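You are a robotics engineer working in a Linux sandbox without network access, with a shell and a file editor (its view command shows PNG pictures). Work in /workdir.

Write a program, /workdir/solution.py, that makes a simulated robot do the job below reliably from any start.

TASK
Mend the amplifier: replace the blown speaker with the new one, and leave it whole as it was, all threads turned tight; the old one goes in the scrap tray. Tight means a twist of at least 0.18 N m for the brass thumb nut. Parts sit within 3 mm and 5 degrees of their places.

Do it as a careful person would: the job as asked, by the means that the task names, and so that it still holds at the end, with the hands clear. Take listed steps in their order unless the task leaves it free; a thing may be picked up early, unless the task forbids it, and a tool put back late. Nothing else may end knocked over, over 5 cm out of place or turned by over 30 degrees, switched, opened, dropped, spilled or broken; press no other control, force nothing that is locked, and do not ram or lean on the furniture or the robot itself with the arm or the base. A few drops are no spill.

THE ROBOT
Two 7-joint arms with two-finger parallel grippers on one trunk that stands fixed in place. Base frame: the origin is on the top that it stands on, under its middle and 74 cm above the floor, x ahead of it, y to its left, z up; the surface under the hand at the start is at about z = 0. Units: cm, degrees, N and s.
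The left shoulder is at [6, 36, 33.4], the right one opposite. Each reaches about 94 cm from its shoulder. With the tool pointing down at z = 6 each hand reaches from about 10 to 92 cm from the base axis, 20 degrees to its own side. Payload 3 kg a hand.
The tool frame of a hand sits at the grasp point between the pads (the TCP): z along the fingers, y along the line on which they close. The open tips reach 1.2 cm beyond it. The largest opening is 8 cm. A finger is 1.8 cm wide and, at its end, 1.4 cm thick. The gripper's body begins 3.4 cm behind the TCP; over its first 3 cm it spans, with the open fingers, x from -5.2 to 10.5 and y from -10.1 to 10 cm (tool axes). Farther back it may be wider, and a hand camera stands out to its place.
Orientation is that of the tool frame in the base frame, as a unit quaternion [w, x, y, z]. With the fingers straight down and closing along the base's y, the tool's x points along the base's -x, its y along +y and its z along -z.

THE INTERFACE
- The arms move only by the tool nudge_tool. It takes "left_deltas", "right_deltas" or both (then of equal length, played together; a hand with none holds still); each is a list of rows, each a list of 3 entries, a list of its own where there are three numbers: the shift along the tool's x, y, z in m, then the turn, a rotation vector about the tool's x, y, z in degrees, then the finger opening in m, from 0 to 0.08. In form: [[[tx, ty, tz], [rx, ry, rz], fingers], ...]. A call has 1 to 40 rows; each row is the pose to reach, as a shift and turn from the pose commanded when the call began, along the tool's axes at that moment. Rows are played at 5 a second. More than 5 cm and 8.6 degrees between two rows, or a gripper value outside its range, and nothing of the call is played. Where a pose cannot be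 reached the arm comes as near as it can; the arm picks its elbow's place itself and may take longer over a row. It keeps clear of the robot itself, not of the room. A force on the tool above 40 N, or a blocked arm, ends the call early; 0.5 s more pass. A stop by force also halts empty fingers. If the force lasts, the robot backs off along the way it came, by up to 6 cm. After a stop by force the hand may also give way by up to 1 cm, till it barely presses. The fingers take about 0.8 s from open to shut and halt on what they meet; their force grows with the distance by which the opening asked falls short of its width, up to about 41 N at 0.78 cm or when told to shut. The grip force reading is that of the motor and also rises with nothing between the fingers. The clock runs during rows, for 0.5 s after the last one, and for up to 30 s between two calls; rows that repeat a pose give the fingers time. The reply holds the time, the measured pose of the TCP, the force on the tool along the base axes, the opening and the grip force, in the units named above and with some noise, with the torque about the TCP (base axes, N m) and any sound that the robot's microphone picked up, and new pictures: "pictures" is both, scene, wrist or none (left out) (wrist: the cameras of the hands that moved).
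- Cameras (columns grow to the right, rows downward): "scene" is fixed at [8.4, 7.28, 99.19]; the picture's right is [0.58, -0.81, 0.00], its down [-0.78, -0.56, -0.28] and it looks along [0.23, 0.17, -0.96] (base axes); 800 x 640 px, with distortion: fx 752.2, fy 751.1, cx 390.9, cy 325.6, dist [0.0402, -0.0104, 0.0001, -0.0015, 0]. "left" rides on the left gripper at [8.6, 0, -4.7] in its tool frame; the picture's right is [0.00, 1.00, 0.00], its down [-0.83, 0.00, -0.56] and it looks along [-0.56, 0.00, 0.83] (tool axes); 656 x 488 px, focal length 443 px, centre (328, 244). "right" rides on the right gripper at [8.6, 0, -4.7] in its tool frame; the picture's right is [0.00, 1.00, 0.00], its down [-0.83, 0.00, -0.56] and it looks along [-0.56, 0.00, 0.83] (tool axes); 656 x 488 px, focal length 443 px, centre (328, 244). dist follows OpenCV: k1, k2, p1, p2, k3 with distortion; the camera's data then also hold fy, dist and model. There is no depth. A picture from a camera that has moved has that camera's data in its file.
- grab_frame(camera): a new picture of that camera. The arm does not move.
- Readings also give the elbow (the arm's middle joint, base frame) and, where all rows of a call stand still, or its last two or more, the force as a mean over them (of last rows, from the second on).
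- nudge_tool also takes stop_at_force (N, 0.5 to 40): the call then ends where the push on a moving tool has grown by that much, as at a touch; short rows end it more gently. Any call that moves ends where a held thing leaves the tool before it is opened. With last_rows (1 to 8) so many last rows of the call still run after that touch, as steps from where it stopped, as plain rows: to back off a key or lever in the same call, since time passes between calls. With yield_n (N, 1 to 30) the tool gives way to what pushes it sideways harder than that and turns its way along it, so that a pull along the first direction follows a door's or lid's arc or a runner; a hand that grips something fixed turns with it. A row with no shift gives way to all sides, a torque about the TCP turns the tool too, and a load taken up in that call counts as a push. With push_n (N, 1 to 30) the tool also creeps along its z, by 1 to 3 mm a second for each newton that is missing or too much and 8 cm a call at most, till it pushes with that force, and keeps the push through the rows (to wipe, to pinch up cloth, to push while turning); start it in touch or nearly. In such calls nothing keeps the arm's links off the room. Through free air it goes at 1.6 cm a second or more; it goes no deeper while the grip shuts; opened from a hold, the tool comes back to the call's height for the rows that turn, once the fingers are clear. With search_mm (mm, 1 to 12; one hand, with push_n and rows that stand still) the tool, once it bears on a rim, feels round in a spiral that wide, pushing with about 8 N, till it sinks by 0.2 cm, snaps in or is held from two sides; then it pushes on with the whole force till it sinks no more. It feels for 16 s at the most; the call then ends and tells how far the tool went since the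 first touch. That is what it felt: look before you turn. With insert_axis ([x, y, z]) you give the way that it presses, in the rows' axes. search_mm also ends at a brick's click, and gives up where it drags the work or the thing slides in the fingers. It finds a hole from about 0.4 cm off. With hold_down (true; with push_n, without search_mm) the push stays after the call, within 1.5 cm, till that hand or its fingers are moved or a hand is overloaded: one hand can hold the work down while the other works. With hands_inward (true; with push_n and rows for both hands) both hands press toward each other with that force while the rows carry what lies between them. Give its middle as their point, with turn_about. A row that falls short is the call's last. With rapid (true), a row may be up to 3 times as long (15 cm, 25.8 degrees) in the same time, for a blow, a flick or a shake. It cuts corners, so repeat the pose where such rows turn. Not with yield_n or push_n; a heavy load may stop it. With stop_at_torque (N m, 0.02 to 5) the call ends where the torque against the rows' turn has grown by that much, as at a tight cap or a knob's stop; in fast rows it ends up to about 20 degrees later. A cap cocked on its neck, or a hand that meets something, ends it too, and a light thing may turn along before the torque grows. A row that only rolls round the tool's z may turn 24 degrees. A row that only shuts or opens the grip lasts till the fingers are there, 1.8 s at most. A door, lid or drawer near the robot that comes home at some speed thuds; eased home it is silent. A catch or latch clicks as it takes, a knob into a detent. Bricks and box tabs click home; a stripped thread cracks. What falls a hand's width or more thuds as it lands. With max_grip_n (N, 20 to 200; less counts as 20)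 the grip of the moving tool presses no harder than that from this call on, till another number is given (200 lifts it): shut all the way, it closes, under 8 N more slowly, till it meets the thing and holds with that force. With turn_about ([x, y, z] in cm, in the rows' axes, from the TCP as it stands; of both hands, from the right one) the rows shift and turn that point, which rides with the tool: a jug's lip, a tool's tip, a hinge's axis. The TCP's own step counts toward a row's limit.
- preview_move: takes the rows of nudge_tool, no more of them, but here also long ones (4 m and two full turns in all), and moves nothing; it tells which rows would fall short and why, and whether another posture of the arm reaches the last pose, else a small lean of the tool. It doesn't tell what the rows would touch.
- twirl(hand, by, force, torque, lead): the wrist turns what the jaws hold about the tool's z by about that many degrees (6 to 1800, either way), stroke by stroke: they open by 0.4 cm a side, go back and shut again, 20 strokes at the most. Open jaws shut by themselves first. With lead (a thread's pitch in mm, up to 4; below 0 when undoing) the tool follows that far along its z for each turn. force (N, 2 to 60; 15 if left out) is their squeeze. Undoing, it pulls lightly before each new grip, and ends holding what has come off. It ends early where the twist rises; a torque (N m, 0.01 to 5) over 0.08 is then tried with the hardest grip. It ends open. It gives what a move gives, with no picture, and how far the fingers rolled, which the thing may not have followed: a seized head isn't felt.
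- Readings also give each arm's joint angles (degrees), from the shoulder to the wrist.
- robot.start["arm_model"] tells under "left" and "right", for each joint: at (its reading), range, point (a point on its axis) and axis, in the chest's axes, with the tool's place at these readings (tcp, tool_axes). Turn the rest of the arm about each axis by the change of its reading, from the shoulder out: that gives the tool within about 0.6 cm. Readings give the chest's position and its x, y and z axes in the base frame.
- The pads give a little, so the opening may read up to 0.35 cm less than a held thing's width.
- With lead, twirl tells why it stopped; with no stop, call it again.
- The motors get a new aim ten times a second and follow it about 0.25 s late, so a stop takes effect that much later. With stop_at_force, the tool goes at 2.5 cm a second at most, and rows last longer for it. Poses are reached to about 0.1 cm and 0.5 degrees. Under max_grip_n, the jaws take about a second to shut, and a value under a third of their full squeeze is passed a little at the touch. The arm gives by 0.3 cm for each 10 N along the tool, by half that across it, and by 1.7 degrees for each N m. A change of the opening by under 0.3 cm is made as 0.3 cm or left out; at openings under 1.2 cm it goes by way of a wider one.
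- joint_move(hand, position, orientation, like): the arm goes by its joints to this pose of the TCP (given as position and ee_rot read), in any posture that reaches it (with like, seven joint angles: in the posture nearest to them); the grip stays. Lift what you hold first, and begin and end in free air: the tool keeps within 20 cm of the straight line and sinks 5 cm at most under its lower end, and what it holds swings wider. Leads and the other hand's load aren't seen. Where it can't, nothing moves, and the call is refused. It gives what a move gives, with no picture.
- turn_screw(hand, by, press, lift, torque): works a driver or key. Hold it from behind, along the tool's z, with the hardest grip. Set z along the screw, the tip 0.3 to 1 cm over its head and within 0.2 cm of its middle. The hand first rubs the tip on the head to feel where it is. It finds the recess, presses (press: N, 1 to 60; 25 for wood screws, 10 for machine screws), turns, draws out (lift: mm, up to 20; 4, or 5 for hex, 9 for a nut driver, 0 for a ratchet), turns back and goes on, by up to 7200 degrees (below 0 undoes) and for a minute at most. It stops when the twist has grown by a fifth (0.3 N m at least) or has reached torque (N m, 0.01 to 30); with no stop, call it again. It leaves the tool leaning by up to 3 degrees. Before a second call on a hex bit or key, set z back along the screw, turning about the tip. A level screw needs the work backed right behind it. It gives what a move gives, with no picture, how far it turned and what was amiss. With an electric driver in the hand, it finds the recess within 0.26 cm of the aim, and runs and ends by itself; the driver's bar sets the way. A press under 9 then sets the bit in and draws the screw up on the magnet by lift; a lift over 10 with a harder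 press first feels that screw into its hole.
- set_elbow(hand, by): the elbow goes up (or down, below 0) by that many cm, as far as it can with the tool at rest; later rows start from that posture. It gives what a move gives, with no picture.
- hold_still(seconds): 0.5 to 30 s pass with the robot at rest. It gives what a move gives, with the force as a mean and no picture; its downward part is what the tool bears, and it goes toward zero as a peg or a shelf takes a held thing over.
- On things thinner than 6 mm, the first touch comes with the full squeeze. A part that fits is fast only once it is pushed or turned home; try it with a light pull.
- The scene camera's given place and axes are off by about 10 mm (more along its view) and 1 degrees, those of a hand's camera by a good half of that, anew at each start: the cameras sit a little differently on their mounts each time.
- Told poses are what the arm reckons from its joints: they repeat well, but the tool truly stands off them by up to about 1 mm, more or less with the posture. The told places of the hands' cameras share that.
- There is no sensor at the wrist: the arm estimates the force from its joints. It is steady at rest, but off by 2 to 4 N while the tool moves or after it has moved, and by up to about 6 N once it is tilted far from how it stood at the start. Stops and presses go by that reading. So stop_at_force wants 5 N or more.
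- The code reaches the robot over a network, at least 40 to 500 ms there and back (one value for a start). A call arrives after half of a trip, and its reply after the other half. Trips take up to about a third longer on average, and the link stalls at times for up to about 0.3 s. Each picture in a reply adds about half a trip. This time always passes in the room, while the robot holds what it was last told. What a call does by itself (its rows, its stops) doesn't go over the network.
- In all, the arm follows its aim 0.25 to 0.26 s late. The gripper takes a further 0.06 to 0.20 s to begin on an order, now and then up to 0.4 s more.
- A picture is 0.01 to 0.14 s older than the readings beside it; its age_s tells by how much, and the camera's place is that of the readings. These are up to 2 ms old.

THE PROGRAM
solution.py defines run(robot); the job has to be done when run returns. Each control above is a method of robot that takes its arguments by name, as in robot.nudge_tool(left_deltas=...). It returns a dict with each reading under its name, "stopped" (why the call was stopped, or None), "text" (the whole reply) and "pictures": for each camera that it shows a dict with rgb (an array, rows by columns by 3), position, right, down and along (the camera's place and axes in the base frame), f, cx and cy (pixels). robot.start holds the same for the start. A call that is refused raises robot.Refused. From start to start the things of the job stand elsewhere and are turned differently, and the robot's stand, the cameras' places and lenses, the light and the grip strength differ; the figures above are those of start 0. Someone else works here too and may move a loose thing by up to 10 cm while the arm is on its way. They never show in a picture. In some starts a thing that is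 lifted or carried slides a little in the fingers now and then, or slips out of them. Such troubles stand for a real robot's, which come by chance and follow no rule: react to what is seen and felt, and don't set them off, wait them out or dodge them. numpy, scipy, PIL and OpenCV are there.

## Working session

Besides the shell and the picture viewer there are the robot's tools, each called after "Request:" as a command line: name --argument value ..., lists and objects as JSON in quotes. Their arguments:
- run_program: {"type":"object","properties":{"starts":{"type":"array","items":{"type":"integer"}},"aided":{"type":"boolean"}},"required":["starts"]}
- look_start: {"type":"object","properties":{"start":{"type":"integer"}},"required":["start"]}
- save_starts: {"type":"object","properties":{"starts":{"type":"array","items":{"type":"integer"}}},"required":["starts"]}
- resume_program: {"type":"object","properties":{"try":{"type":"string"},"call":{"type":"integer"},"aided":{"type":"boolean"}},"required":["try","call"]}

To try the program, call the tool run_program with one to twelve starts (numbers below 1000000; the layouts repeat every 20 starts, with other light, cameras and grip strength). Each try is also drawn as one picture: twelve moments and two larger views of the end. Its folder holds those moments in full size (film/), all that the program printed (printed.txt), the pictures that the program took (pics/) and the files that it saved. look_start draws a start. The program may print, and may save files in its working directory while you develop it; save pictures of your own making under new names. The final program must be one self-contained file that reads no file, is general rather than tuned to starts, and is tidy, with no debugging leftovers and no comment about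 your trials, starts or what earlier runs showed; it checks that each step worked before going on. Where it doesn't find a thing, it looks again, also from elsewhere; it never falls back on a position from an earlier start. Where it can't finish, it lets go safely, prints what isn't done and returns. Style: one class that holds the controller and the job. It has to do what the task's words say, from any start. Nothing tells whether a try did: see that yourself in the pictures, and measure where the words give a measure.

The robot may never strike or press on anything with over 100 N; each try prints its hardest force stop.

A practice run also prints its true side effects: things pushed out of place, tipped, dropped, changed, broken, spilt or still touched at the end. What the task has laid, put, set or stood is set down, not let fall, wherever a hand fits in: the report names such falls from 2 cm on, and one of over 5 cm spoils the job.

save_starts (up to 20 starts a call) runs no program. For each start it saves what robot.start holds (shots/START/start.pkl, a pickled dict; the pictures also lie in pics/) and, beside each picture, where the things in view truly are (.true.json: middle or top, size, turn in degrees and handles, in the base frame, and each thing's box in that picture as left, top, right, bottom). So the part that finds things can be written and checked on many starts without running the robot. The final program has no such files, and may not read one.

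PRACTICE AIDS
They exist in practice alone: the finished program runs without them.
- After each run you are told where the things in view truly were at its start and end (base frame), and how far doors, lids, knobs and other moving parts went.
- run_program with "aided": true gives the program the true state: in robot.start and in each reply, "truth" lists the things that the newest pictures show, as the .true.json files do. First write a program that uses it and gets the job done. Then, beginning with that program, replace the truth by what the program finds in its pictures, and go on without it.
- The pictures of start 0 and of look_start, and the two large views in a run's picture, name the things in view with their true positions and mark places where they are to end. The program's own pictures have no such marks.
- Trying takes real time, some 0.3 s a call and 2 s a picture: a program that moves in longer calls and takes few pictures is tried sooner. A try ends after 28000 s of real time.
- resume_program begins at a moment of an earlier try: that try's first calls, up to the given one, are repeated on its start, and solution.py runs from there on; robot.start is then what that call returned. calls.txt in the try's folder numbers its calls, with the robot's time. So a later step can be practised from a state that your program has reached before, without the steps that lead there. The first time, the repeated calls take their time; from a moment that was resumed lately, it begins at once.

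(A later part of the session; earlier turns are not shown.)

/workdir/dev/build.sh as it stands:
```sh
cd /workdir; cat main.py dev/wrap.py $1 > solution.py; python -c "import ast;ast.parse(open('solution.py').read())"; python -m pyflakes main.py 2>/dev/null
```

```bash
cd /workdir; sed -n 900,1345p main.py
```

```text
            return True
        self.feel(start, 14)
        self.release()
        return False

    def locate(self, part):
        """Turns to the hand that is to take a part, and looks for the part unless it is known where it lies."""
        if part is not self.new:
            self.use(self.worker)
        elif not self.in_cabinet(part.pose[:3, 3]):
            self.use(self.hands_for(part.pose)[0])
        if not part.located:
            self.find(part)
            if self.in_cabinet(part.pose[:3, 3]):
                self.find(self.cabinet)
        part.pose = self.resting(part)

    def has_room(self, part, tool):
        return self.strain(tool, self.obstacles(part), part.open) < CROWDED

    def is_hemmed_in(self, part):
        """Whether an upright hand can't take a part as it lies, or tip it over where it stands."""
        if self.tilt(part.pose) > LEANING or part.toppled and part.pose[2, 3] > self.level + 0.8:
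            return True
        if part.magnet:
            return self.range_to(part.pose) < CRAMPED and not self.in_cabinet(part.pose[:3, 3])
        return not self.has_room(part, self.best_grasp(part))

    def pick(self, part, goal):
        if self.held is part:
            return
        self.locate(part)
        if self.is_nut(part) and (self.misfit(part)[:2] < (0.5, 1.2)).all():
            return self.unscrew(part)
        if self.is_hemmed_in(part):
            self.draw_out(part)
            self.locate(part)
        if part.toppled:
            self.drag(part)
            raise LookupError(f'the {part.name} stood on its narrow side')
        if part.magnet and self.range_to(goal) < CRAMPED:
            self.set_posture(SWING)
        self.take(part, self.approach(part, goal))

    def draw_out(self, part):
        """Moves an awkwardly lying part to a free place."""
        tool = self.best_grasp(part, None, part.awkward_grips)
        if not (part.magnet or self.tilt(part.pose) > LEANING or self.has_room(part, tool)):
            self.drag(part)
            raise LookupError(f'the {part.name} lay where the fingers could not take it')
        self.hover(part, tool)
        self.take(part, tool)
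        self.park(part)

    def way_out(self, part, obstacles):
        """The shift that gives a part most room; one that stands on its narrow side goes broadside if it can."""
        def cost(shift):
            path = part.pose[:3, 3] + np.outer((0, 0.25, 0.5, 0.75, 1), shift)
            gaps = np.linalg.norm(path[:, None, :2] - obstacles[:, :2], axis=-1).min(1)
            askew = abs(shift @ part.pose[:3, 1]) / np.linalg.norm(shift) if part.toppled else 0
            end = self.frame(*shift) @ part.pose
            strain = min(self.strain(self.grasp(part, end, turn, *grip), obstacles, part.open)
                         for turn in part.turns for grip in part.awkward_grips[:3])
            rubbing = np.maximum(0, min(1.3, gaps[0]) - gaps).sum()
            return 40 * rubbing + 20 * askew + strain + np.linalg.norm(path[-1] - part.place[:3, 3]) / 3

        return min(np.vstack([self.circle(length, 0, 0, ANY, 16)[:, :3] for length in (2, 3.5)]), key=cost)

    def drag(self, part):
        """Presses the shut fingertips on a part and drags it aside, which tips it if it stands on its narrow side."""
        obstacles = self.obstacles(part)
        shift = self.frame(*self.way_out(part, obstacles))
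        top = self.apply(part.pose, (part.outline[:, 2].max() + TIP) * UP)
        span = np.linspace(-1, 1, 7) * (0.5 if part.toppled else 1.0)

        def plan(yaw, x, y):
            tool = self.downward(top, yaw) @ self.frame(x, 1.6 * y)
            return 8 * x ** 2 + 2 * y ** 2 + self.strain(tool, obstacles) + self.strain(shift @ tool, obstacles), tool

        cost, tool = min((plan(*way) for way in product(range(0, 360, 15), span, span)), key=lambda each: each[0])
        if self.in_cabinet(top) and cost > 4 * CROWDED:
            raise RuntimeError(f'the {part.name} lies in the cabinet where the hand cannot reach it')
        self.opening[self.hand], part.located = 0.0, False
        self.travel(self.raised(tool, 1.0))
        push = max(1.0, 7 + self.read('contact_force')[2])
        if self.feel(tool, 5, 0.4) < 0.5:
            self.move(shift @ self.tool(), 0.2, push_n=push)
        self.move(self.raised(self.tool(), HOVER))

    def turn_over(self, nut):
        """Rocks the held nut onto its rim and on to its other face, up on the scrapped speaker where there is room."""
        self.find(self.old)
        nut.place = stand = self.raised(self.resting(self.old), MAGNET_TOP)
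        self.park(nut)
        self.set_posture(0)
        obstacles, nut.located = self.obstacles(nut), False

        def round_middle(yaw, lean, height, depth):
            return self.downward(stand[:3, 3] + height * UP, yaw, lean) @ self.frame(z=-depth)

        yaws = self.bearing(stand[:3, 3]) - self.side() * np.arange(110, 170, 10)
        yaw = min(yaws, key=lambda yaw: self.strain(round_middle(yaw, 60, 1.35, 1.05), obstacles, nut.open))
        self.travel(round_middle(yaw, 0, HOVER, 0))
        for lean, height, depth in ((60, 0.6, 1.05), (35, 1.285, 0.6)):
            before, after = round_middle(yaw, -23, height, depth), round_middle(yaw, lean, 1.35, depth)
            self.move(self.raised(before, 1.5))
            self.take(nut, before)
            self.move(self.raised(after, 2.5))
            if self.feel(after, 6, 0.15) > 0.4:
                raise LookupError('the hand could not rock the nut')
            self.held = None
            self.jaws(nut.open)
        self.move(self.raised(self.tool(), HOVER))

    def release(self):
        """Opens the fingers, rises and returns a picture of the part."""
        part, self.held = self.held, None
        part.pose = self.tool() @ self.grip
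        self.jaws(self.read('finger_gap') + 1.2)
        self.move(self.raised(self.tool(), HOVER), 1.5)
        return self.snapshot()

    def bring(self, goal):
        """Takes the held part to a pose. Over the open cabinet the bar goes lengthwise, and a nut along the bar."""
        start, detour = self.tool() @ self.grip, []
        if self.in_cabinet(start[:3, 3]) != self.in_cabinet(goal[:3, 3]):
            ys = [(np.linalg.inv(self.cabinet.pose) @ pose)[1, 3] for pose in (start, goal)]
            if self.held is self.bar:
                way = (np.linalg.inv(goal) @ start)[:2, 3]
                turn = self.wrap(np.degrees(np.arctan2(-way[0], way[1])), 180)
                detour = [self.frame(*pose[:3, 3], rz=self.heading(goal) + turn) for pose in (start, goal)]
            elif self.is_nut(self.held) and ys[0] * ys[1] < 0:
                turning = self.apply(self.cabinet.pose, (0, np.copysign(STUD_Y - 2.5, max(ys, key=abs)), 0))
                detour = [self.frame(*turning, rz=self.heading(goal))]
        self.travel(goal @ np.linalg.inv(self.grip), [pose @ np.linalg.inv(self.grip) for pose in detour])

    def carry(self, goal):
        """Brings the held part to a pose and looks how it lies in the fingers; returns the picture."""
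        part = self.held
        self.bring(goal)
        view = self.snapshot()
        if not self.measure_grip(view):
            self.park(part)
            raise LookupError(f'the {part.name} did not lie in the fingers as it should')
        return view

    def park(self, part):
        """Lowers the held part onto its place outside the cabinet till it stands, and lets go."""
        if part.place is None:
            part.place = self.free_place(part)
        obstacles = self.obstacles(part)

        def cost(pose):
            tool = pose @ np.linalg.inv(self.grip)
            return self.strain(tool, obstacles, part.open) + abs(self.roll_of(tool) - self.rolled()) / 300

        goal = min((part.place @ self.frame(rz=turn) for turn in range(0, 360, 180 if part is self.bar else 10)),
                   key=cost)
        try:
            self.set_down(goal)
        except LookupError:
            if self.held is part:
                part.place = self.free_place(part, self.apply(goal, part.outline[:, :3]))
            raise
        if not self.spot(self.release(), part, goal, 1.5, 10):
            self.find(part)

    def set_down(self, goal):
        self.bring(self.raised(goal, 3.5))
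        slack = 0.8 if self.measure_grip(self.snapshot()) else 2.5
        tool = goal @ np.linalg.inv(self.grip)
        self.feel(self.raised(tool, 1.0), 7)
        if self.feel(tool, 7, 0.6) > slack:
            raise LookupError(f'something is in the way of the {self.held.name}')

    def line_up(self, part, height):
        """Holds a part above its seat and measures both, in one picture if it can; returns the tool's goal."""
        if not self.spot_cabinet(self.carry(self.raised(self.turned_seat(part), height))):
            self.find(self.cabinet)
            self.spot_cabinet(self.carry(self.raised(self.turned_seat(part), height)))
        return self.turned_seat(part) @ np.linalg.inv(self.grip)

    def sits(self, part, view):
        """Whether a part is on its seat, by this picture or else by one from farther off."""
        if not (self.spot_cabinet(view) and self.spot(view, part, self.seat(part), 1.5, 10)):
            if not self.spot(self.find(self.cabinet), part, self.seat(part), 1.5, 10):
                return False
        return self.is_seated(part)

    def turned_seat(self, part):
        """The held part's goal; a nut is turned so that the wrist has room to screw it on."""
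        seat = self.upright(self.seat(part))
        if self.is_nut(part):
            seat = seat @ self.frame(rz=70 - self.roll_of(seat @ np.linalg.inv(self.grip)))
        return seat

    # ------------------------------------------------------------------ threads

    def thread_holds(self, nut):
        """Pulls lightly at the gripped nut to feel whether it is on the thread."""
        start, pulled = self.tool()[2, 3], 0
        for pull in (0.3, 0.1, 0.1, 0.15, 0.15):
            pulled += pull
            self.play([((0, 0, -pull), (0, 0, 0), nut.squeeze)] * 2)
            if self.tool()[2, 3] - start > 0.2:
                return False
            if self.load() > 5:
                break
        self.play([((0, 0, pulled), (0, 0, 0), nut.squeeze)])
        return True

    def round_nut(self, nut, level, yaw):
        """The pose of the tool round a nut whose foot is at this level of its stud."""
        return self.downward(self.apply(self.cabinet.pose, (0, nut.stud, level + nut.rise)), yaw)

    def regrip(self, nut, level, roll):
        """Opens the fingers and rolls them round the nut to the start of a stroke."""
        self.roll(self.rolled() - roll, nut.open)
        if not self.move(self.round_nut(nut, level, self.heading(self.tool()))):
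            raise LookupError('the hand was stopped at the nut')

    def reach_nut(self, nut):
        """Brings the open fingers round a nut on its stud; returns the level of the nut's foot."""
        self.use(self.worker)
        self.opening[self.hand] = nut.open
        for _ in range(3):
            yaw = self.middle_yaw(self.seat(nut)[:3, 3])
            self.travel(self.raised(self.round_nut(nut, NUT_LEVEL, yaw), 5))
            view = self.snapshot()
            if self.spot_cabinet(view) and self.spot(view, nut, self.seat(nut), 0.8, 0) and self.misfit(nut)[0] < 0.5:
                level = np.clip((np.linalg.inv(self.cabinet.pose) @ nut.pose)[2, 3], NUT_LEVEL, THREAD_START)
                if self.feel(self.round_nut(nut, level, yaw), 8) < 0.35:
                    return level
            self.find(self.cabinet)
        raise LookupError('the fingers could not be brought round the nut')

    def unscrew(self, nut):
        level = self.reach_nut(nut)
        for _ in range(16):
            self.regrip(nut, level, -STROKE / 2)
            self.roll(-STROKE, nut.squeeze, -PITCH * STROKE / 360)
            if abs(self.read('finger_gap') - nut.width) > 0.3:
                break
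            if not self.thread_holds(nut):
                nut.pose = self.upright(self.tool() @ self.frame(z=nut.rise, ry=180))
                nut.on_stud = nut.located = False
                if self.lift(nut):
                    return
                nut.on_stud = True
                break
            level = min(THREAD_START, level + PITCH * STROKE / 360)
        self.jaws(nut.open)
        raise LookupError('the nut did not come off')

    def thread_takes(self, nut, deeper=0.0):
        """Gives the nut half a turn on its stud; for a deeper try it is first turned back."""
        if deeper:
            self.roll(-180, nut.squeeze, deeper)
        self.roll(180, nut.squeeze, PITCH / 2)
        return self.thread_holds(nut)

    def start_on_stud(self, nut):
        """Slips the held nut over its stud and turns it till the thread has taken it."""
        for dx, dy in OFFSETS:
            tool = self.raised(self.line_up(nut, 3.5), THREAD_START - NUT_LEVEL) @ self.frame(dx, dy)
            if np.linalg.norm(self.grip[:3, 3] - nut.rise * UP) > 0.16:
                self.park(nut)
                raise LookupError('the nut has slid in the fingers')
            self.move(self.raised(tool, 1.3), 1.0)
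            self.move(self.raised(tool, 0.65), 0.3)
            self.move(self.raised(tool, -0.08), 0.15)
            slipped_over = self.tool()[2, 3] - tool[2, 3] < 0.27
            if slipped_over and (self.thread_takes(nut) or self.thread_takes(nut, deeper=0.55)):
                self.held, nut.on_stud = None, True
                return
            self.feel(self.raised(self.tool(), 1.5), 12)
            if slipped_over:
                self.turn_over(nut)
                raise LookupError('the thread did not take the nut that way up')
        self.park(nut)
        raise LookupError('the nut did not find its stud')

    def run_down(self, nut, level, angle):
        """Turns a nut on by one stroke, as long as it goes easily; returns the level that it has come to."""
        self.regrip(nut, level, STROKE / 2)
        sink = min(PITCH * angle / 360, level - NUT_LEVEL)
        return level - sink if self.roll(angle, nut.squeeze, sink, stop_at_torque=0.3) else NUT_LEVEL

    def twist(self, nut):
        """Turns the gripped nut on till it prises the jaws apart, and lets go; returns the twist that it bore."""
        narrowest = np.inf
        for _ in range(16):
            self.roll(4, nut.squeeze)
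            narrowest = min(narrowest, self.read('finger_gap'))
            if narrowest < nut.width and self.read('finger_gap') > narrowest + 0.05:
                loaded = self.read('moment')[2]
                self.jaws(nut.open)
                return loaded - self.read('moment')[2]
        return 0.0

    def leave(self, nut):
        self.jaws(nut.open)
        self.move(self.raised(self.tool(), 4), 1.5)
        nut.pose = self.seat(nut)

    # ------------------------------------------------------------------ the job

    def in_tray(self):
        return self.frame(*self.tray.pose[:2, 3], self.level + TRAY_FLOOR, rz=self.heading(self.old.pose))

    def plan_places(self):
        """Chooses where the bar and the nuts will wait; the bar comes last and leaves first."""
        taken = self.apply(self.in_tray(), self.old.body[:, :3])
        self.bar.place = self.free_place(self.bar, taken)
        fingers = self.box(-3.7, 3.7, 1.2, 0, 0, ANY, 0, 0.5)
        reserved = self.apply(self.bar.place, np.vstack([self.bar.body, fingers])[:, :3])
        for nut in self.nuts:
            nut.place = self.free_place(nut, taken, reserved)
            taken = np.vstack([taken, self.apply(nut.place, nut.body[:, :3])])

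    def put_aside(self, part):
        """Takes a part to its waiting place, unless it has come to lie there."""
        if self.held is not part:
            self.locate(part)
            if not part.toppled and np.linalg.norm((part.pose - part.place)[:3, 3]) < 0.7:
                return
        self.pick(part, part.place)
        self.park(part)

    def take_off_nut(self, nut):
        if nut.on_stud:
            self.unscrew(nut)
        self.put_aside(nut)

    def scrap_old(self):
        self.old.place = self.in_tray()
        self.pick(self.old, self.old.place)
        view = self.carry(self.frame(*(5 * self.tool()[:2, 0]), 11) @ self.old.place)
        if not self.spot(view, self.tray, self.upright(self.tray.pose), 2.9, 8):
            self.find(self.tray)
        self.old.place = self.in_tray()
        self.park(self.old)
        if not self.is_scrapped():
            raise LookupError('the blown speaker does not stand in the tray')

    def fit_part(self, part):
        """Puts the new speaker on its seat, or the clamp bar over the studs."""
        self.pick(part, self.seat(part))
        foot = FLOOR if part is self.new else BAR_LEVEL
        for dx, dy in OFFSETS[:8]:
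            tool = self.line_up(part, HIGHEST + 2 - foot) @ self.frame(dx, dy)
            meeting = 1.0 if part is self.new else STUD_TOP - foot
            self.feel(self.raised(tool, meeting + 1.2), 10)
            self.keep_swing()
            self.move(self.raised(tool, meeting + 0.35), 0.3)
            if self.feel(tool, 11, 0.25) < 0.3:
                if not self.sits(part, self.release()):
                    raise LookupError(f'the {part.name} does not sit right')
                return
            self.feel(self.raised(tool, meeting + 1.2), 14)
        raise LookupError(f'the {part.name} does not go down')

    def fit_nut(self, nut):
        if nut.on_stud:
            return
        self.pick(nut, self.seat(nut))
        self.start_on_stud(nut)
        level = THREAD_START - PITCH / 2
        while level > NUT_LEVEL + 2 * PITCH:
            level = self.run_down(nut, level, STROKE)
        self.leave(nut)

    def tighten_nut(self, nut):
        level = self.reach_nut(nut)
        for _ in range(12):
            level = self.run_down(nut, level, STROKE - 65)
            if level < NUT_LEVEL + 0.01 and self.twist(nut) > TIGHT:
                return self.leave(nut)
        self.leave(nut)
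        raise LookupError('the nut did not come tight')

    def inspect(self):
        """Looks over the finished work."""
        view = self.find(self.cabinet)
        for part in (self.new, *self.nuts):
            if not self.sits(part, view):
                raise LookupError(f'the {part.name} does not sit right')
        self.find(self.old)
        self.find(self.tray)
        if not self.is_scrapped():
            self.scrap_old()

    def attempt(self, step, *arguments):
        """Does a step, and does it again when something went amiss."""
        for _ in range(ATTEMPTS):
            try:
                return step(*arguments)
            except LookupError as trouble:
                print(f'{str(trouble).capitalize()}.')
        raise RuntimeError('a step failed again and again')

    def let_go(self):
        """Sets down what the hand holds, at its waiting place or else on whatever is below, and opens the hand."""
        def put_down():
            if self.held is not None:
                self.park(self.held)

        with suppress(RuntimeError):
            self.attempt(put_down)
        if self.held is not None:
            self.held = None
            self.feel(self.raised(self.tool(), self.level - self.tool()[2, 3]), 7)
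        self.jaws(min(8.0, self.read('finger_gap') + 1.1))

    def mend(self):
        first, second = self.nuts
        to_do = [
            ('find the amplifier', self.survey),
            ('find room for the parts', self.plan_places),
            ('take off the first nut', self.take_off_nut, first),
            ('take off the second nut', self.take_off_nut, second),
            ('take off the clamp bar', self.put_aside, self.bar),
            ('put the blown speaker in the tray', self.scrap_old),
            ('fit the new speaker', self.fit_part, self.new),
            ('fit the clamp bar', self.fit_part, self.bar),
            ('fit the second nut', self.fit_nut, second),
            ('fit the first nut', self.fit_nut, first),
            ('tighten the first nut', self.tighten_nut, first),
            ('tighten the second nut', self.tighten_nut, second),
            ('check the first nut', self.tighten_nut, first),
            ('check the second nut', self.tighten_nut, second),
            ('look over the work', self.inspect),
        ]
        try:
            while to_do:
                self.attempt(*to_do[0][1:])
                to_do.pop(0)
            print('The amplifier is mended.')
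        except (RuntimeError, self.robot.Refused) as trouble:
            print(f'Stopped: {trouble}. Not done: {"; ".join(step[0] for step in to_do)}.')
            self.let_go()
        self.rest()


def run(robot):
    AmplifierRepair(robot).mend()
```

```bash
cd /workdir; sh dev/build.sh; cat dev/wrap.py; cat dev/seg.sh; cat dev/res.py; cat dev/x_slip.py dev/x_nutdrop.py
```

```text
# ---------------- development wrapper (not in the final file)
import pickle as _pk, time as _tm, traceback as _tb, zlib as _z
np.set_printoptions(precision=2, suppress=True, linewidth=200)
class _Spy:
    def __init__(s, r): s.r = r; s.start = r.start; s.Refused = r.Refused; s.log = []; s.n = 0; s.views = []
    def __getattr__(s, name):
        f = getattr(s.r, name)
        def g(**k):
            out = f(**k); s.n += 1
            extra = [l for l in out['text'].split('\n') if l and not l.startswith(('left_', 'right_', 'chest', 'clock'))]
            h = 'left' if 'left_deltas' in k or k.get('hand') == 'left' else 'right'
            o = {a: b for a, b in k.items() if 'deltas' not in a}
            if h + '_position' in out:
                s.log.append('%d t=%.1f %s %s n=%d %s p=%s F=%s M=%s gap=%s g=%s j=%s el=%s %s' % (s.n, out['clock'], h[0], name[:5], len(k.get(h + '_deltas', [])), o, out[h + '_position'], out[h + '_contact_force'], out[h + '_moment'], out[h + '_finger_gap'], out[h + '_grasp_force'], [round(j) for j in out[h + '_joint angles']], [round(e) for e in out[h + '_elbow']], ' | '.join(extra)[:400]))
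            return out
        return g
def _ps(T):
    if T is None: return 'None'
    return '%s%s' % (T[:3, 3], Rotation.from_matrix(T[:3, :3]).as_euler('xyz', degrees=True).round(1))
class _Dev(AmplifierRepair):
    def say(s, *a): s.robot.log.append('   # ' + ' '.join(str(x) for x in a))
    def snapshot(s):
        v = super().snapshot(); p = s.reading['pictures'][s.hand]
        s.robot.views.append(dict(n=s.robot.n, hand=s.hand, pic={k: x for k, x in p.items() if k != 'rgb'}, png=cv2.imencode('.jpg', p['rgb'], [1, 97, cv2.IMWRITE_JPEG_SAMPLING_FACTOR, cv2.IMWRITE_JPEG_SAMPLING_FACTOR_444])[1], tool=v.tool, gap=v.gap, mount=s.mount.get(s.hand, np.zeros(6)).copy(), held=s.held and s.held.name, grip=s.grip, level=s.level, truth=s.reading.get('truth'),
            poses={k: t.pose for k, t in dict(cab=s.cabinet, tray=s.tray, bar=s.bar, old=s.old, new=s.new, n0=s.nuts[0], n1=s.nuts[1]).items()}))
        if s.reading.get('truth'): s.say('truth', [(t['name'][:7], t['centre'], t['yaw'], t['tilt']) for t in s.reading['truth'] if 'centre' in t and t['name'][:5] in ('brass', 'clamp', 'blown', 'new s', 'pract')])
        return v
    def fit(s, *a):
        f = super().fit(*a); s._f = f; s._sh = getattr(s, '_sh', []) + ['%.2f/%d' % (f.share, sum(e.seen for e in f.edges))]; return f
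    def spot(s, view, thing, *a):
        s._sh = []; r = super().spot(view, thing, *a); s.say('spot', thing.name, bool(r), _ps(s._f.pose if not r else thing.pose), s._sh); return r
    def spot_bar(s, *a):
        s._sh = []; r = super().spot_bar(*a); s.say('spot_bar', r, s.bar.toppled, _ps(s.bar.pose), s._sh[1::2]); return r
    def spot_cabinet(s, view):
        s._sh = []; r = super().spot_cabinet(view); s.say('cab', r, _ps(s._f.pose), s._sh); return r
    def measure_grip(s, view):
        s._sh = []
        try: return super().measure_grip(view)
        finally: s.say('grip', s.held.name, _ps(s.grip @ s.frame(ry=180)), s._sh)
    def solve_mount(s, S):
        super().solve_mount(S); s.say('mount', s.mount[s.hand], _ps(s.cabinet.pose), [round(float(np.median(abs(s.misses(e, s.cabinet.pose, e.view.told @ s.frame(*s.mount[s.hand]))))), 2) for e in S])
    def misfit(s, part):
        r = super().misfit(part); s.say('misfit', part.name, r); return r
    def twist(s, *a):
        r = super().twist(*a); s.say('twist', r, s.read('finger_gap')); return r
    def attempt(s, step, *a):
        def logged(*a):
            s.say('STEP', step.__name__, s.robot.n)
            try: return step(*a)
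            except Exception as e: s.say('TROUBLE', repr(e)); print(s.robot.n, end=': '); raise
        return super().attempt(logged, *a)
def run(robot):
    spy = _Spy(robot); job = _Dev(spy); t = _tm.process_time()
    try:
        job.mend()
        _after(job)
    except Exception: print(_tb.format_exc()[-900:])
    finally:
        open('log.txt', 'w').write('\n'.join(spy.log)); _pk.dump(spy.views, open('views.pkl', 'wb')); print('cpu', round(_tm.process_time() - t))
def _after(job): pass
awk -v a=$2 -v b=$3 '($1 ~ /^[0-9]+$/){on=($1>=a && $1<=b)} on' runs/$1/log.txt | grep -v "# STEP\|# TROUBLE\|# truth\|# cab" | sed -E 's/ M=\[[^]]*\]//; s/ el=\[[^]]*\]//; s/(right|left) joints allow[^|]*\|?//; s/stops so far[^|]*\|?//; s/the commanded pose.*//; s/ t=[0-9.]+ . nudge//; s/\(right hand\)//; s/the force on the tool//; s/stop_at_force/saf/' | cut -c1-${4:-190}
import sys,glob,re,os
for d in sorted(glob.glob('/workdir/runs/%s_*'%sys.argv[1])):
    print(os.path.basename(d), os.listdir(d) if len(sys.argv)>2 else '', open(d+'/printed.txt').read().replace('\n',' / ')[:900])

# slips on purpose: the jaws open at a given row after the lift
_play0 = _Dev.play; _lift0 = _Dev.lift; _find0 = _Dev.find
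def _lift(s, part):
    if getattr(s, '_next', None) is not None and s._next[0] is part: s._count, s._next = s._next[1], None
    return _lift0(s, part)
def _play(s, rows, **o):
    n = getattr(s, '_count', None)
    if n is None or s.held is None: return _play0(s, rows, **o)
    if n >= len(rows): s._count -= len(rows); return _play0(s, rows, **o)
    s._count = None; sq = rows[-1][2]; part = s.held
    at = s.apply(s.tool(), rows[n][0])
    rows = [(a, b, c if k < n else part.width + 0.7) for k, (a, b, c) in enumerate(rows)][:n + 3]
    _play0(s, rows, **o); s._report = part.name.split()[-1][:3]
    print('slip at', at.round(1), end=' ')
    s.jaws(sq)
def _tr(s, key):
    key = dict(bar='clamp', nut='brass', spe=('blown', 'new s'))[key]
    return [(t['centre'], t['yaw'], t['tilt']) for t in s._truth if t['name'].startswith(key) and 'centre' in t]
_snap = _Dev.snapshot
def _snapshot(s):
    v = _snap(s); s._truth = s.reading.get('truth') or []
    if getattr(s, '_report', None): print('landed', _tr(s, s._report)); s._report = None
    return v
_Dev.play, _Dev.lift, _Dev.snapshot = _play, _lift, _snapshot

def _mend(s):
    s.attempt(s.survey); s.attempt(s.plan_places)
    rng = np.random.default_rng(int(s.robot.start['right_position'][0] * 100))
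    try:
        s.attempt(s.take_off_nut, s.nuts[0])
        nut = s.nuts[1]
        s._next = (nut, int(rng.integers(1, 5)))
        s.attempt(s.take_off_nut, nut)
        for k in range(8):
            nut = s.nuts[k % 2]
            s.attempt(s.pick, nut, s.seat(nut))
            s.line_up(nut, 3.5)
            s._count = int(rng.integers(0, 9 if k % 2 else 5))
            if k in (0, 3): s._count = 0; s.attempt(lambda: s.held and s.jaws(nut.squeeze))
            s.attempt(s.put_aside, nut)
            print('   back', s.robot.n, _tr(s, 'nut'))
    except RuntimeError as e: print(e); s.let_go()
    s.rest()
_Dev.mend = _mend
```

Request:
run_program --starts '[101,102,107,44,45,46]' --aided true

```text
start 101: the program ran to its end; ended at 971 s after 497 calls; force stops 0; side effects: none; picture: runs/045_start101/film.png
truly, at the start (base frame, cm): new speaker middle [26.7, 39.3, 3.4], turned 155.0 degrees; clamp bar middle [30.0, 19.0, 7.6], turned -90.0 degrees; brass thumb nut middle [30.0, 25.8, 8.6], turned -90.0 degrees; brass thumb nut middle [30.0, 12.2, 8.6], turned -90.0 degrees; blown speaker middle [30.4, 19.0, 4.6], turned -90.0 degrees; scrap tray top [37.0, -3.2, 1.3], turned -90.0 degrees; speaker change leaflet middle [60.9, 12.7, 13.3], turned -88.0 degrees; blue pedal lead middle [31.4, 65.3, 0.4]; scrap tray middle [37.0, -3.2, 2.0], turned -90.0 degrees; practice amplifier cabinet middle [32.6, 19.0, 4.9], turned -90.0 degrees; blue patch plug middle [20.5, 63.2, 0.7], turned -90.0 degrees; red pedal lead middle [31.4, 73.7, 0.4]; amplifier work board middle [32.0, 19.0, 0.5], turned -90.0 degrees
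truly, at the end (base frame, cm): new speaker middle [30.3, 18.9, 4.6], turned -90.0 degrees; clamp bar middle [29.9, 18.9, 7.6], turned -90.0 degrees; brass thumb nut middle [29.8, 25.6, 8.6], turned -105.0 degrees; brass thumb nut middle [29.9, 12.0, 8.6], turned -99.0 degrees; blown speaker middle [37.6, -2.9, 3.8], turned -50.0 degrees; scrap tray top [37.0, -3.2, 1.3], turned -90.0 degrees; yellow pedal lead middle [31.4, -27.3, 0.4]; blue pedal lead middle [31.4, 65.3, 0.4]; yellow patch plug middle [20.5, -25.2, 0.7], turned -90.0 degrees; blue patch plug middle [20.5, 63.2, 0.7], turned -90.0 degrees; scrap tray middle [37.0, -3.2, 2.0], turned -90.0 degrees
The amplifier is mended.
cpu 31

start 102: the program ran to its end; ended at 2790 s after 1868 calls; force stops 0; side effects: none; picture: runs/045_start102/film.png
truly, at the start (base frame, cm): new speaker middle [33.7, 50.0, 3.4], turned -79.0 degrees; clamp bar middle [30.0, 19.0, 7.6], turned -90.0 degrees; brass thumb nut middle [30.0, 25.8, 8.6], turned -90.0 degrees; brass thumb nut middle [30.0, 12.2, 8.6], turned -90.0 degrees; blown speaker middle [30.4, 19.0, 4.6], turned -90.0 degrees; scrap tray top [37.0, -3.2, 1.3], turned -90.0 degrees; speaker change leaflet middle [60.4, 19.4, 13.3], turned -90.0 degrees; practice amplifier cabinet middle [32.7, 19.0, 4.9], turned -90.0 degrees; amplifier work board middle [32.0, 19.0, 0.5], turned -90.0 degrees; scrap tray middle [37.0, -3.2, 2.0], turned -90.0 degrees; blue pedal lead middle [31.4, 65.3, 0.4]; blue patch plug middle [20.5, 63.2, 0.7], turned -90.0 degrees; blue patch plug middle [20.5, 67.4, 0.7], turned -90.0 degrees; red pedal lead middle [31.4, 73.7, 0.4]; red patch plug middle [20.5, 71.6, 0.7], turned -90.0 degrees
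truly, at the end (base frame, cm): new speaker middle [30.4, 19.0, 4.6], turned -90.0 degrees; clamp bar middle [30.0, 19.0, 7.6], turned -90.0 degrees; brass thumb nut middle [23.9, -9.0, 1.5], turned 51.0 degrees; brass thumb nut middle [26.0, -5.0, 1.5], turned 100.0 degrees; blown speaker middle [37.7, -3.2, 3.8], turned -90.0 degrees; scrap tray top [37.0, -3.2, 1.3], turned -90.0 degrees; blue pedal lead middle [31.4, 65.3, 0.4]; yellow pedal lead middle [31.4, -27.3, 0.4]; red pedal lead middle [31.4, 73.7, 0.4]; green pedal lead middle [31.4, -35.7, 0.4]; blue patch plug middle [20.5, 63.2, 0.7], turned -90.0 degrees; yellow patch plug middle [20.5, -25.2, 0.7], turned -90.0 degrees; scrap tray middle [37.0, -3.2, 2.0], turned -90.0 degrees; blue patch plug middle [20.5, 67.4, 0.7], turned -90.0 degrees; yellow patch plug middle [20.5, -29.4, 0.7], turned -90.0 degrees; red patch plug middle [20.5, 71.6, 0.7], turned -90.0 degrees
261: The nut has slid in the fingers.
357: The nut did not find its stud.
453: The nut did not find its stud.
549: The nut did not find its stud.
645: The nut did not find its stud.
741: The nut did not find its stud.
837: The nut did not find its stud.
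933: The nut did not find its stud.
959: The nut has slid in the fingers.
1055: The nut did not find its stud.
1151: The nut did not find its stud.
1171: The nut has slid in the fingers.
1267: The nut did not find its stud.
1363: The nut did not find its stud.
1459: The nut did not find its stud.
1479: The nut has slid in the fingers.
1575: The nut did not find its stud.
1671: The nut did not find its stud.
1767: The nut did not find its stud.
1863: The nut did not find its stud.
Stopped: a step failed again and again. Not done: fit the second nut; fit the first nut; tighten the first nut; tighten the second nut; check the first nut; check the second nut; look over the work.
cpu 79

start 107: the program ran to its end; ended at 937 s after 437 calls; force stops 0; side effects: none; picture: runs/045_start107/film.png
truly, at the start (base frame, cm): new speaker middle [36.3, 45.4, 3.4], turned 180.0 degrees; clamp bar middle [30.0, 19.0, 7.6], turned -90.0 degrees; brass thumb nut middle [30.0, 25.8, 8.6], turned -90.0 degrees; brass thumb nut middle [30.0, 12.2, 8.6], turned -90.0 degrees; blown speaker middle [30.4, 19.0, 4.6], turned -90.0 degrees; scrap tray top [37.0, -3.2, 1.3], turned -90.0 degrees; speaker change leaflet middle [60.5, 20.7, 13.3], turned -93.0 degrees; drum pad set volume knob middle [81.1, -7.0, 8.4], turned to 0.0 degrees (shut 0.0, open 270.0); scrap tray middle [37.0, -3.2, 2.0], turned -90.0 degrees; drum pad set power switch middle [80.6, -22.0, 9.0], turned to -0.0 degrees (shut 0.0, open 36.0); practice amplifier cabinet middle [32.6, 19.0, 4.9], turned -90.0 degrees; blue pedal lead middle [31.4, 65.3, 0.4]; amplifier work board middle [32.0, 19.0, 0.5], turned -90.0 degrees; drum pad set middle [93.0, -3.0, 4.8], turned -90.0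 degrees; snare pad middle [95.0, 12.0, 8.5], slid to -0.0 (shut 0.0, open 0.3); tom pad middle [98.5, -4.5, 8.5], slid to -0.0 (shut 0.0, open 0.3)
truly, at the end (base frame, cm): new speaker middle [30.4, 18.8, 4.6], turned -90.0 degrees; clamp bar middle [29.9, 18.9, 7.6], turned -90.0 degrees; brass thumb nut middle [29.9, 25.6, 8.6], turned -160.0 degrees; brass thumb nut middle [29.9, 12.0, 8.6], turned -97.0 degrees; blown speaker middle [37.3, -2.8, 3.8], turned -40.0 degrees; scrap tray top [37.0, -3.2, 1.3], turned -90.0 degrees; yellow pedal lead middle [31.4, -27.3, 0.4]; blue pedal lead middle [31.4, 65.3, 0.4]; green pedal lead middle [31.4, -35.7, 0.4]; red pedal lead middle [31.4, 73.7, 0.4]; yellow patch plug middle [20.5, -25.2, 0.7], turned -90.0 degrees; blue patch plug middle [20.5, 63.2, 0.7], turned -90.0 degrees; scrap tray middle [37.0, -3.2, 2.0], turned -90.0 degrees; yellow patch plug middle [20.5, -29.4, 0.7], turned -90.0 degrees; blue patch plug middle [20.5, 67.4, 0.7], turned -90.0 degrees; green patch plug middle [20.5, -33.6, 0.7], turned -90.0 degrees
truly, parts that move: drum pad set volume knob turns from 0 (shut) to 270 (open) degrees: 0 at the start, 0 to 0 on the way, 0 at the end; drum pad set power switch turns from 0 (shut) to 36 (open) degrees: -0 at the start, -0 to -0 on the way, -0 at the end; snare pad slides from 0 (shut) to 3 (open) mm: -0 at the start, -0 to -0 on the way, -0 at the end; tom pad slides from 0 (shut) to 3 (open) mm: -0 at the start, -0 to -0 on the way, -0 at the end
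The amplifier is mended.
cpu 36

start 44: the program ran to its end; ended at 910 s after 415 calls; force stops 0; side effects: none; picture: runs/045_start44/film.png
truly, at the start (base frame, cm): new speaker middle [28.9, 44.7, 3.4], turned -159.0 degrees; clamp bar middle [30.0, 19.0, 7.6], turned -90.0 degrees; brass thumb nut middle [30.0, 25.8, 8.6], turned -90.0 degrees; brass thumb nut middle [30.0, 12.2, 8.6], turned -90.0 degrees; blown speaker middle [30.4, 19.0, 4.6], turned -90.0 degrees; scrap tray top [37.0, -3.2, 1.3], turned -90.0 degrees; speaker change leaflet middle [60.3, 6.8, 13.3], turned -90.0 degrees; blue pedal lead middle [31.4, 65.3, 0.4]; practice amplifier cabinet middle [32.7, 19.0, 4.9], turned -90.0 degrees; amplifier work board middle [32.0, 19.0, 0.5], turned -90.0 degrees; scrap tray middle [37.0, -3.2, 2.0], turned -90.0 degrees
truly, at the end (base frame, cm): new speaker middle [30.6, 19.0, 4.6], turned -90.0 degrees; clamp bar middle [30.1, 19.0, 7.6], turned -90.0 degrees; brass thumb nut middle [30.1, 25.8, 8.6], turned -169.0 degrees; brass thumb nut middle [30.1, 12.2, 8.6], turned -10.0 degrees; blown speaker middle [37.7, -3.2, 3.8], turned -90.0 degrees; scrap tray top [37.0, -3.2, 1.3], turned -90.0 degrees; yellow pedal lead middle [31.4, -27.3, 0.4]; blue pedal lead middle [31.4, 65.3, 0.4]; green pedal lead middle [31.4, -35.7, 0.4]; yellow patch plug middle [20.5, -25.2, 0.7], turned -90.0 degrees; scrap tray middle [37.0, -3.2, 2.0], turned -90.0 degrees; blue patch plug middle [20.5, 63.2, 0.7], turned -90.0 degrees; yellow patch plug middle [20.5, -29.4, 0.7], turned -90.0 degrees
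The amplifier is mended.
cpu 31

start 45: the program ran to its end; ended at 824 s after 437 calls; force stops 0; side effects: none; picture: runs/045_start45/film.png
truly, at the start (base frame, cm): new speaker middle [28.2, 42.5, 3.4], turned 151.0 degrees; clamp bar middle [30.0, 19.0, 7.6], turned -90.0 degrees; brass thumb nut middle [30.0, 25.8, 8.6], turned -90.0 degrees; brass thumb nut middle [30.0, 12.2, 8.6], turned -90.0 degrees; blown speaker middle [30.4, 19.0, 4.6], turned -90.0 degrees; scrap tray top [37.0, -3.2, 1.3], turned -90.0 degrees; speaker change leaflet middle [60.2, 22.3, 13.3], turned -88.0 degrees; drum pad set volume knob middle [81.1, -7.0, 8.4], turned to 0.0 degrees (shut 0.0, open 270.0); scrap tray middle [37.0, -3.2, 2.0], turned -90.0 degrees; blue pedal lead middle [31.4, 65.3, 0.4]; drum pad set power switch middle [80.6, -22.0, 9.0], turned to -0.0 degrees (shut 0.0, open 36.0); red pedal lead middle [31.4, 73.7, 0.4]; practice amplifier cabinet middle [32.7, 19.0, 4.9], turned -90.0 degrees; drum pad set middle [93.0, -3.0, 4.8], turned -90.0 degrees; amplifier work board middle [32.0, 19.0, 0.5], turned -90.0 degrees; snare pad middle [95.0, 12.0, 8.5], slid to -0.0 (shut 0.0, open 0.3)
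truly, at the end (base frame, cm): new speaker middle [30.4, 18.9, 4.6], turned -90.0 degrees; clamp bar middle [30.0, 19.0, 7.6], turned -90.0 degrees; brass thumb nut middle [30.0, 25.7, 8.6], turned -122.0 degrees; brass thumb nut middle [29.9, 12.1, 8.6], turned -96.0 degrees; blown speaker middle [37.6, -3.2, 3.8], turned -90.0 degrees; scrap tray top [37.0, -3.2, 1.3], turned -90.0 degrees; yellow pedal lead middle [31.4, -27.3, 0.4]; blue pedal lead middle [31.4, 65.3, 0.4]; yellow patch plug middle [20.5, -25.2, 0.7], turned -90.0 degrees; scrap tray middle [37.0, -3.2, 2.0], turned -90.0 degrees
truly, parts that move: drum pad set volume knob turns from 0 (shut) to 270 (open) degrees: 0 at the start, 0 to 0 on the way, 0 at the end; drum pad set power switch turns from 0 (shut) to 36 (open) degrees: -0 at the start, -0 to -0 on the way, -0 at the end; snare pad slides from 0 (shut) to 3 (open) mm: -0 at the start, -0 to -0 on the way, -0 at the end
The amplifier is mended.
cpu 30

start 46: the program ran to its end; ended at 930 s after 503 calls; force stops 0; side effects: none; picture: runs/045_start46/film.png
truly, at the start (base frame, cm): new speaker middle [30.8, 42.3, 3.4], turned 146.0 degrees; clamp bar middle [30.0, 19.0, 7.6], turned -90.0 degrees; brass thumb nut middle [30.0, 25.8, 8.6], turned -90.0 degrees; brass thumb nut middle [30.0, 12.2, 8.6], turned -90.0 degrees; blown speaker middle [30.4, 19.0, 4.6], turned -90.0 degrees; scrap tray top [37.0, -3.2, 1.3], turned -90.0 degrees; speaker change leaflet middle [59.3, 18.5, 13.3], turned -89.0 degrees; blue pedal lead middle [31.4, 65.3, 0.4]; blue patch plug middle [20.5, 63.2, 0.7], turned -90.0 degrees; blue patch plug middle [20.5, 67.4, 0.7], turned -90.0 degrees; drum pad set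 volume knob middle [81.1, -7.0, 8.4], turned to 0.0 degrees (shut 0.0, open 270.0); scrap tray middle [37.0, -3.2, 2.0], turned -90.0 degrees; red pedal lead middle [31.4, 73.7, 0.4]; practice amplifier cabinet middle [32.7, 19.0, 4.9], turned -90.0 degrees; amplifier work board middle [32.0, 19.0, 0.5], turned -90.0 degrees
truly, at the end (base frame, cm): new speaker middle [30.4, 18.9, 4.6], turned -90.0 degrees; clamp bar middle [30.0, 18.9, 7.6], turned -90.0 degrees; brass thumb nut middle [29.9, 25.7, 8.6], turned -123.0 degrees; brass thumb nut middle [30.0, 12.1, 8.6], turned 3.0 degrees; blown speaker middle [37.4, -3.0, 3.8], turned -50.0 degrees; scrap tray top [37.0, -3.2, 1.3], turned -90.0 degrees; yellow pedal lead middle [31.4, -27.3, 0.4]; blue pedal lead middle [31.4, 65.3, 0.4]; green pedal lead middle [31.4, -35.7, 0.4]; red pedal lead middle [31.4, 73.7, 0.4]; yellow patch plug middle [20.5, -25.2, 0.7], turned -90.0 degrees; scrap tray middle [37.0, -3.2, 2.0], turned -90.0 degrees; yellow patch plug middle [20.5, -29.4, 0.7], turned -90.0 degrees; green patch plug middle [20.5, -33.6, 0.7], turned -90.0 degrees
truly, parts that move: drum pad set volume knob turns from 0 (shut) to 270 (open) degrees: 0 at the start, 0 to 0 on the way, 0 at the end
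The amplifier is mended.
cpu 30
```

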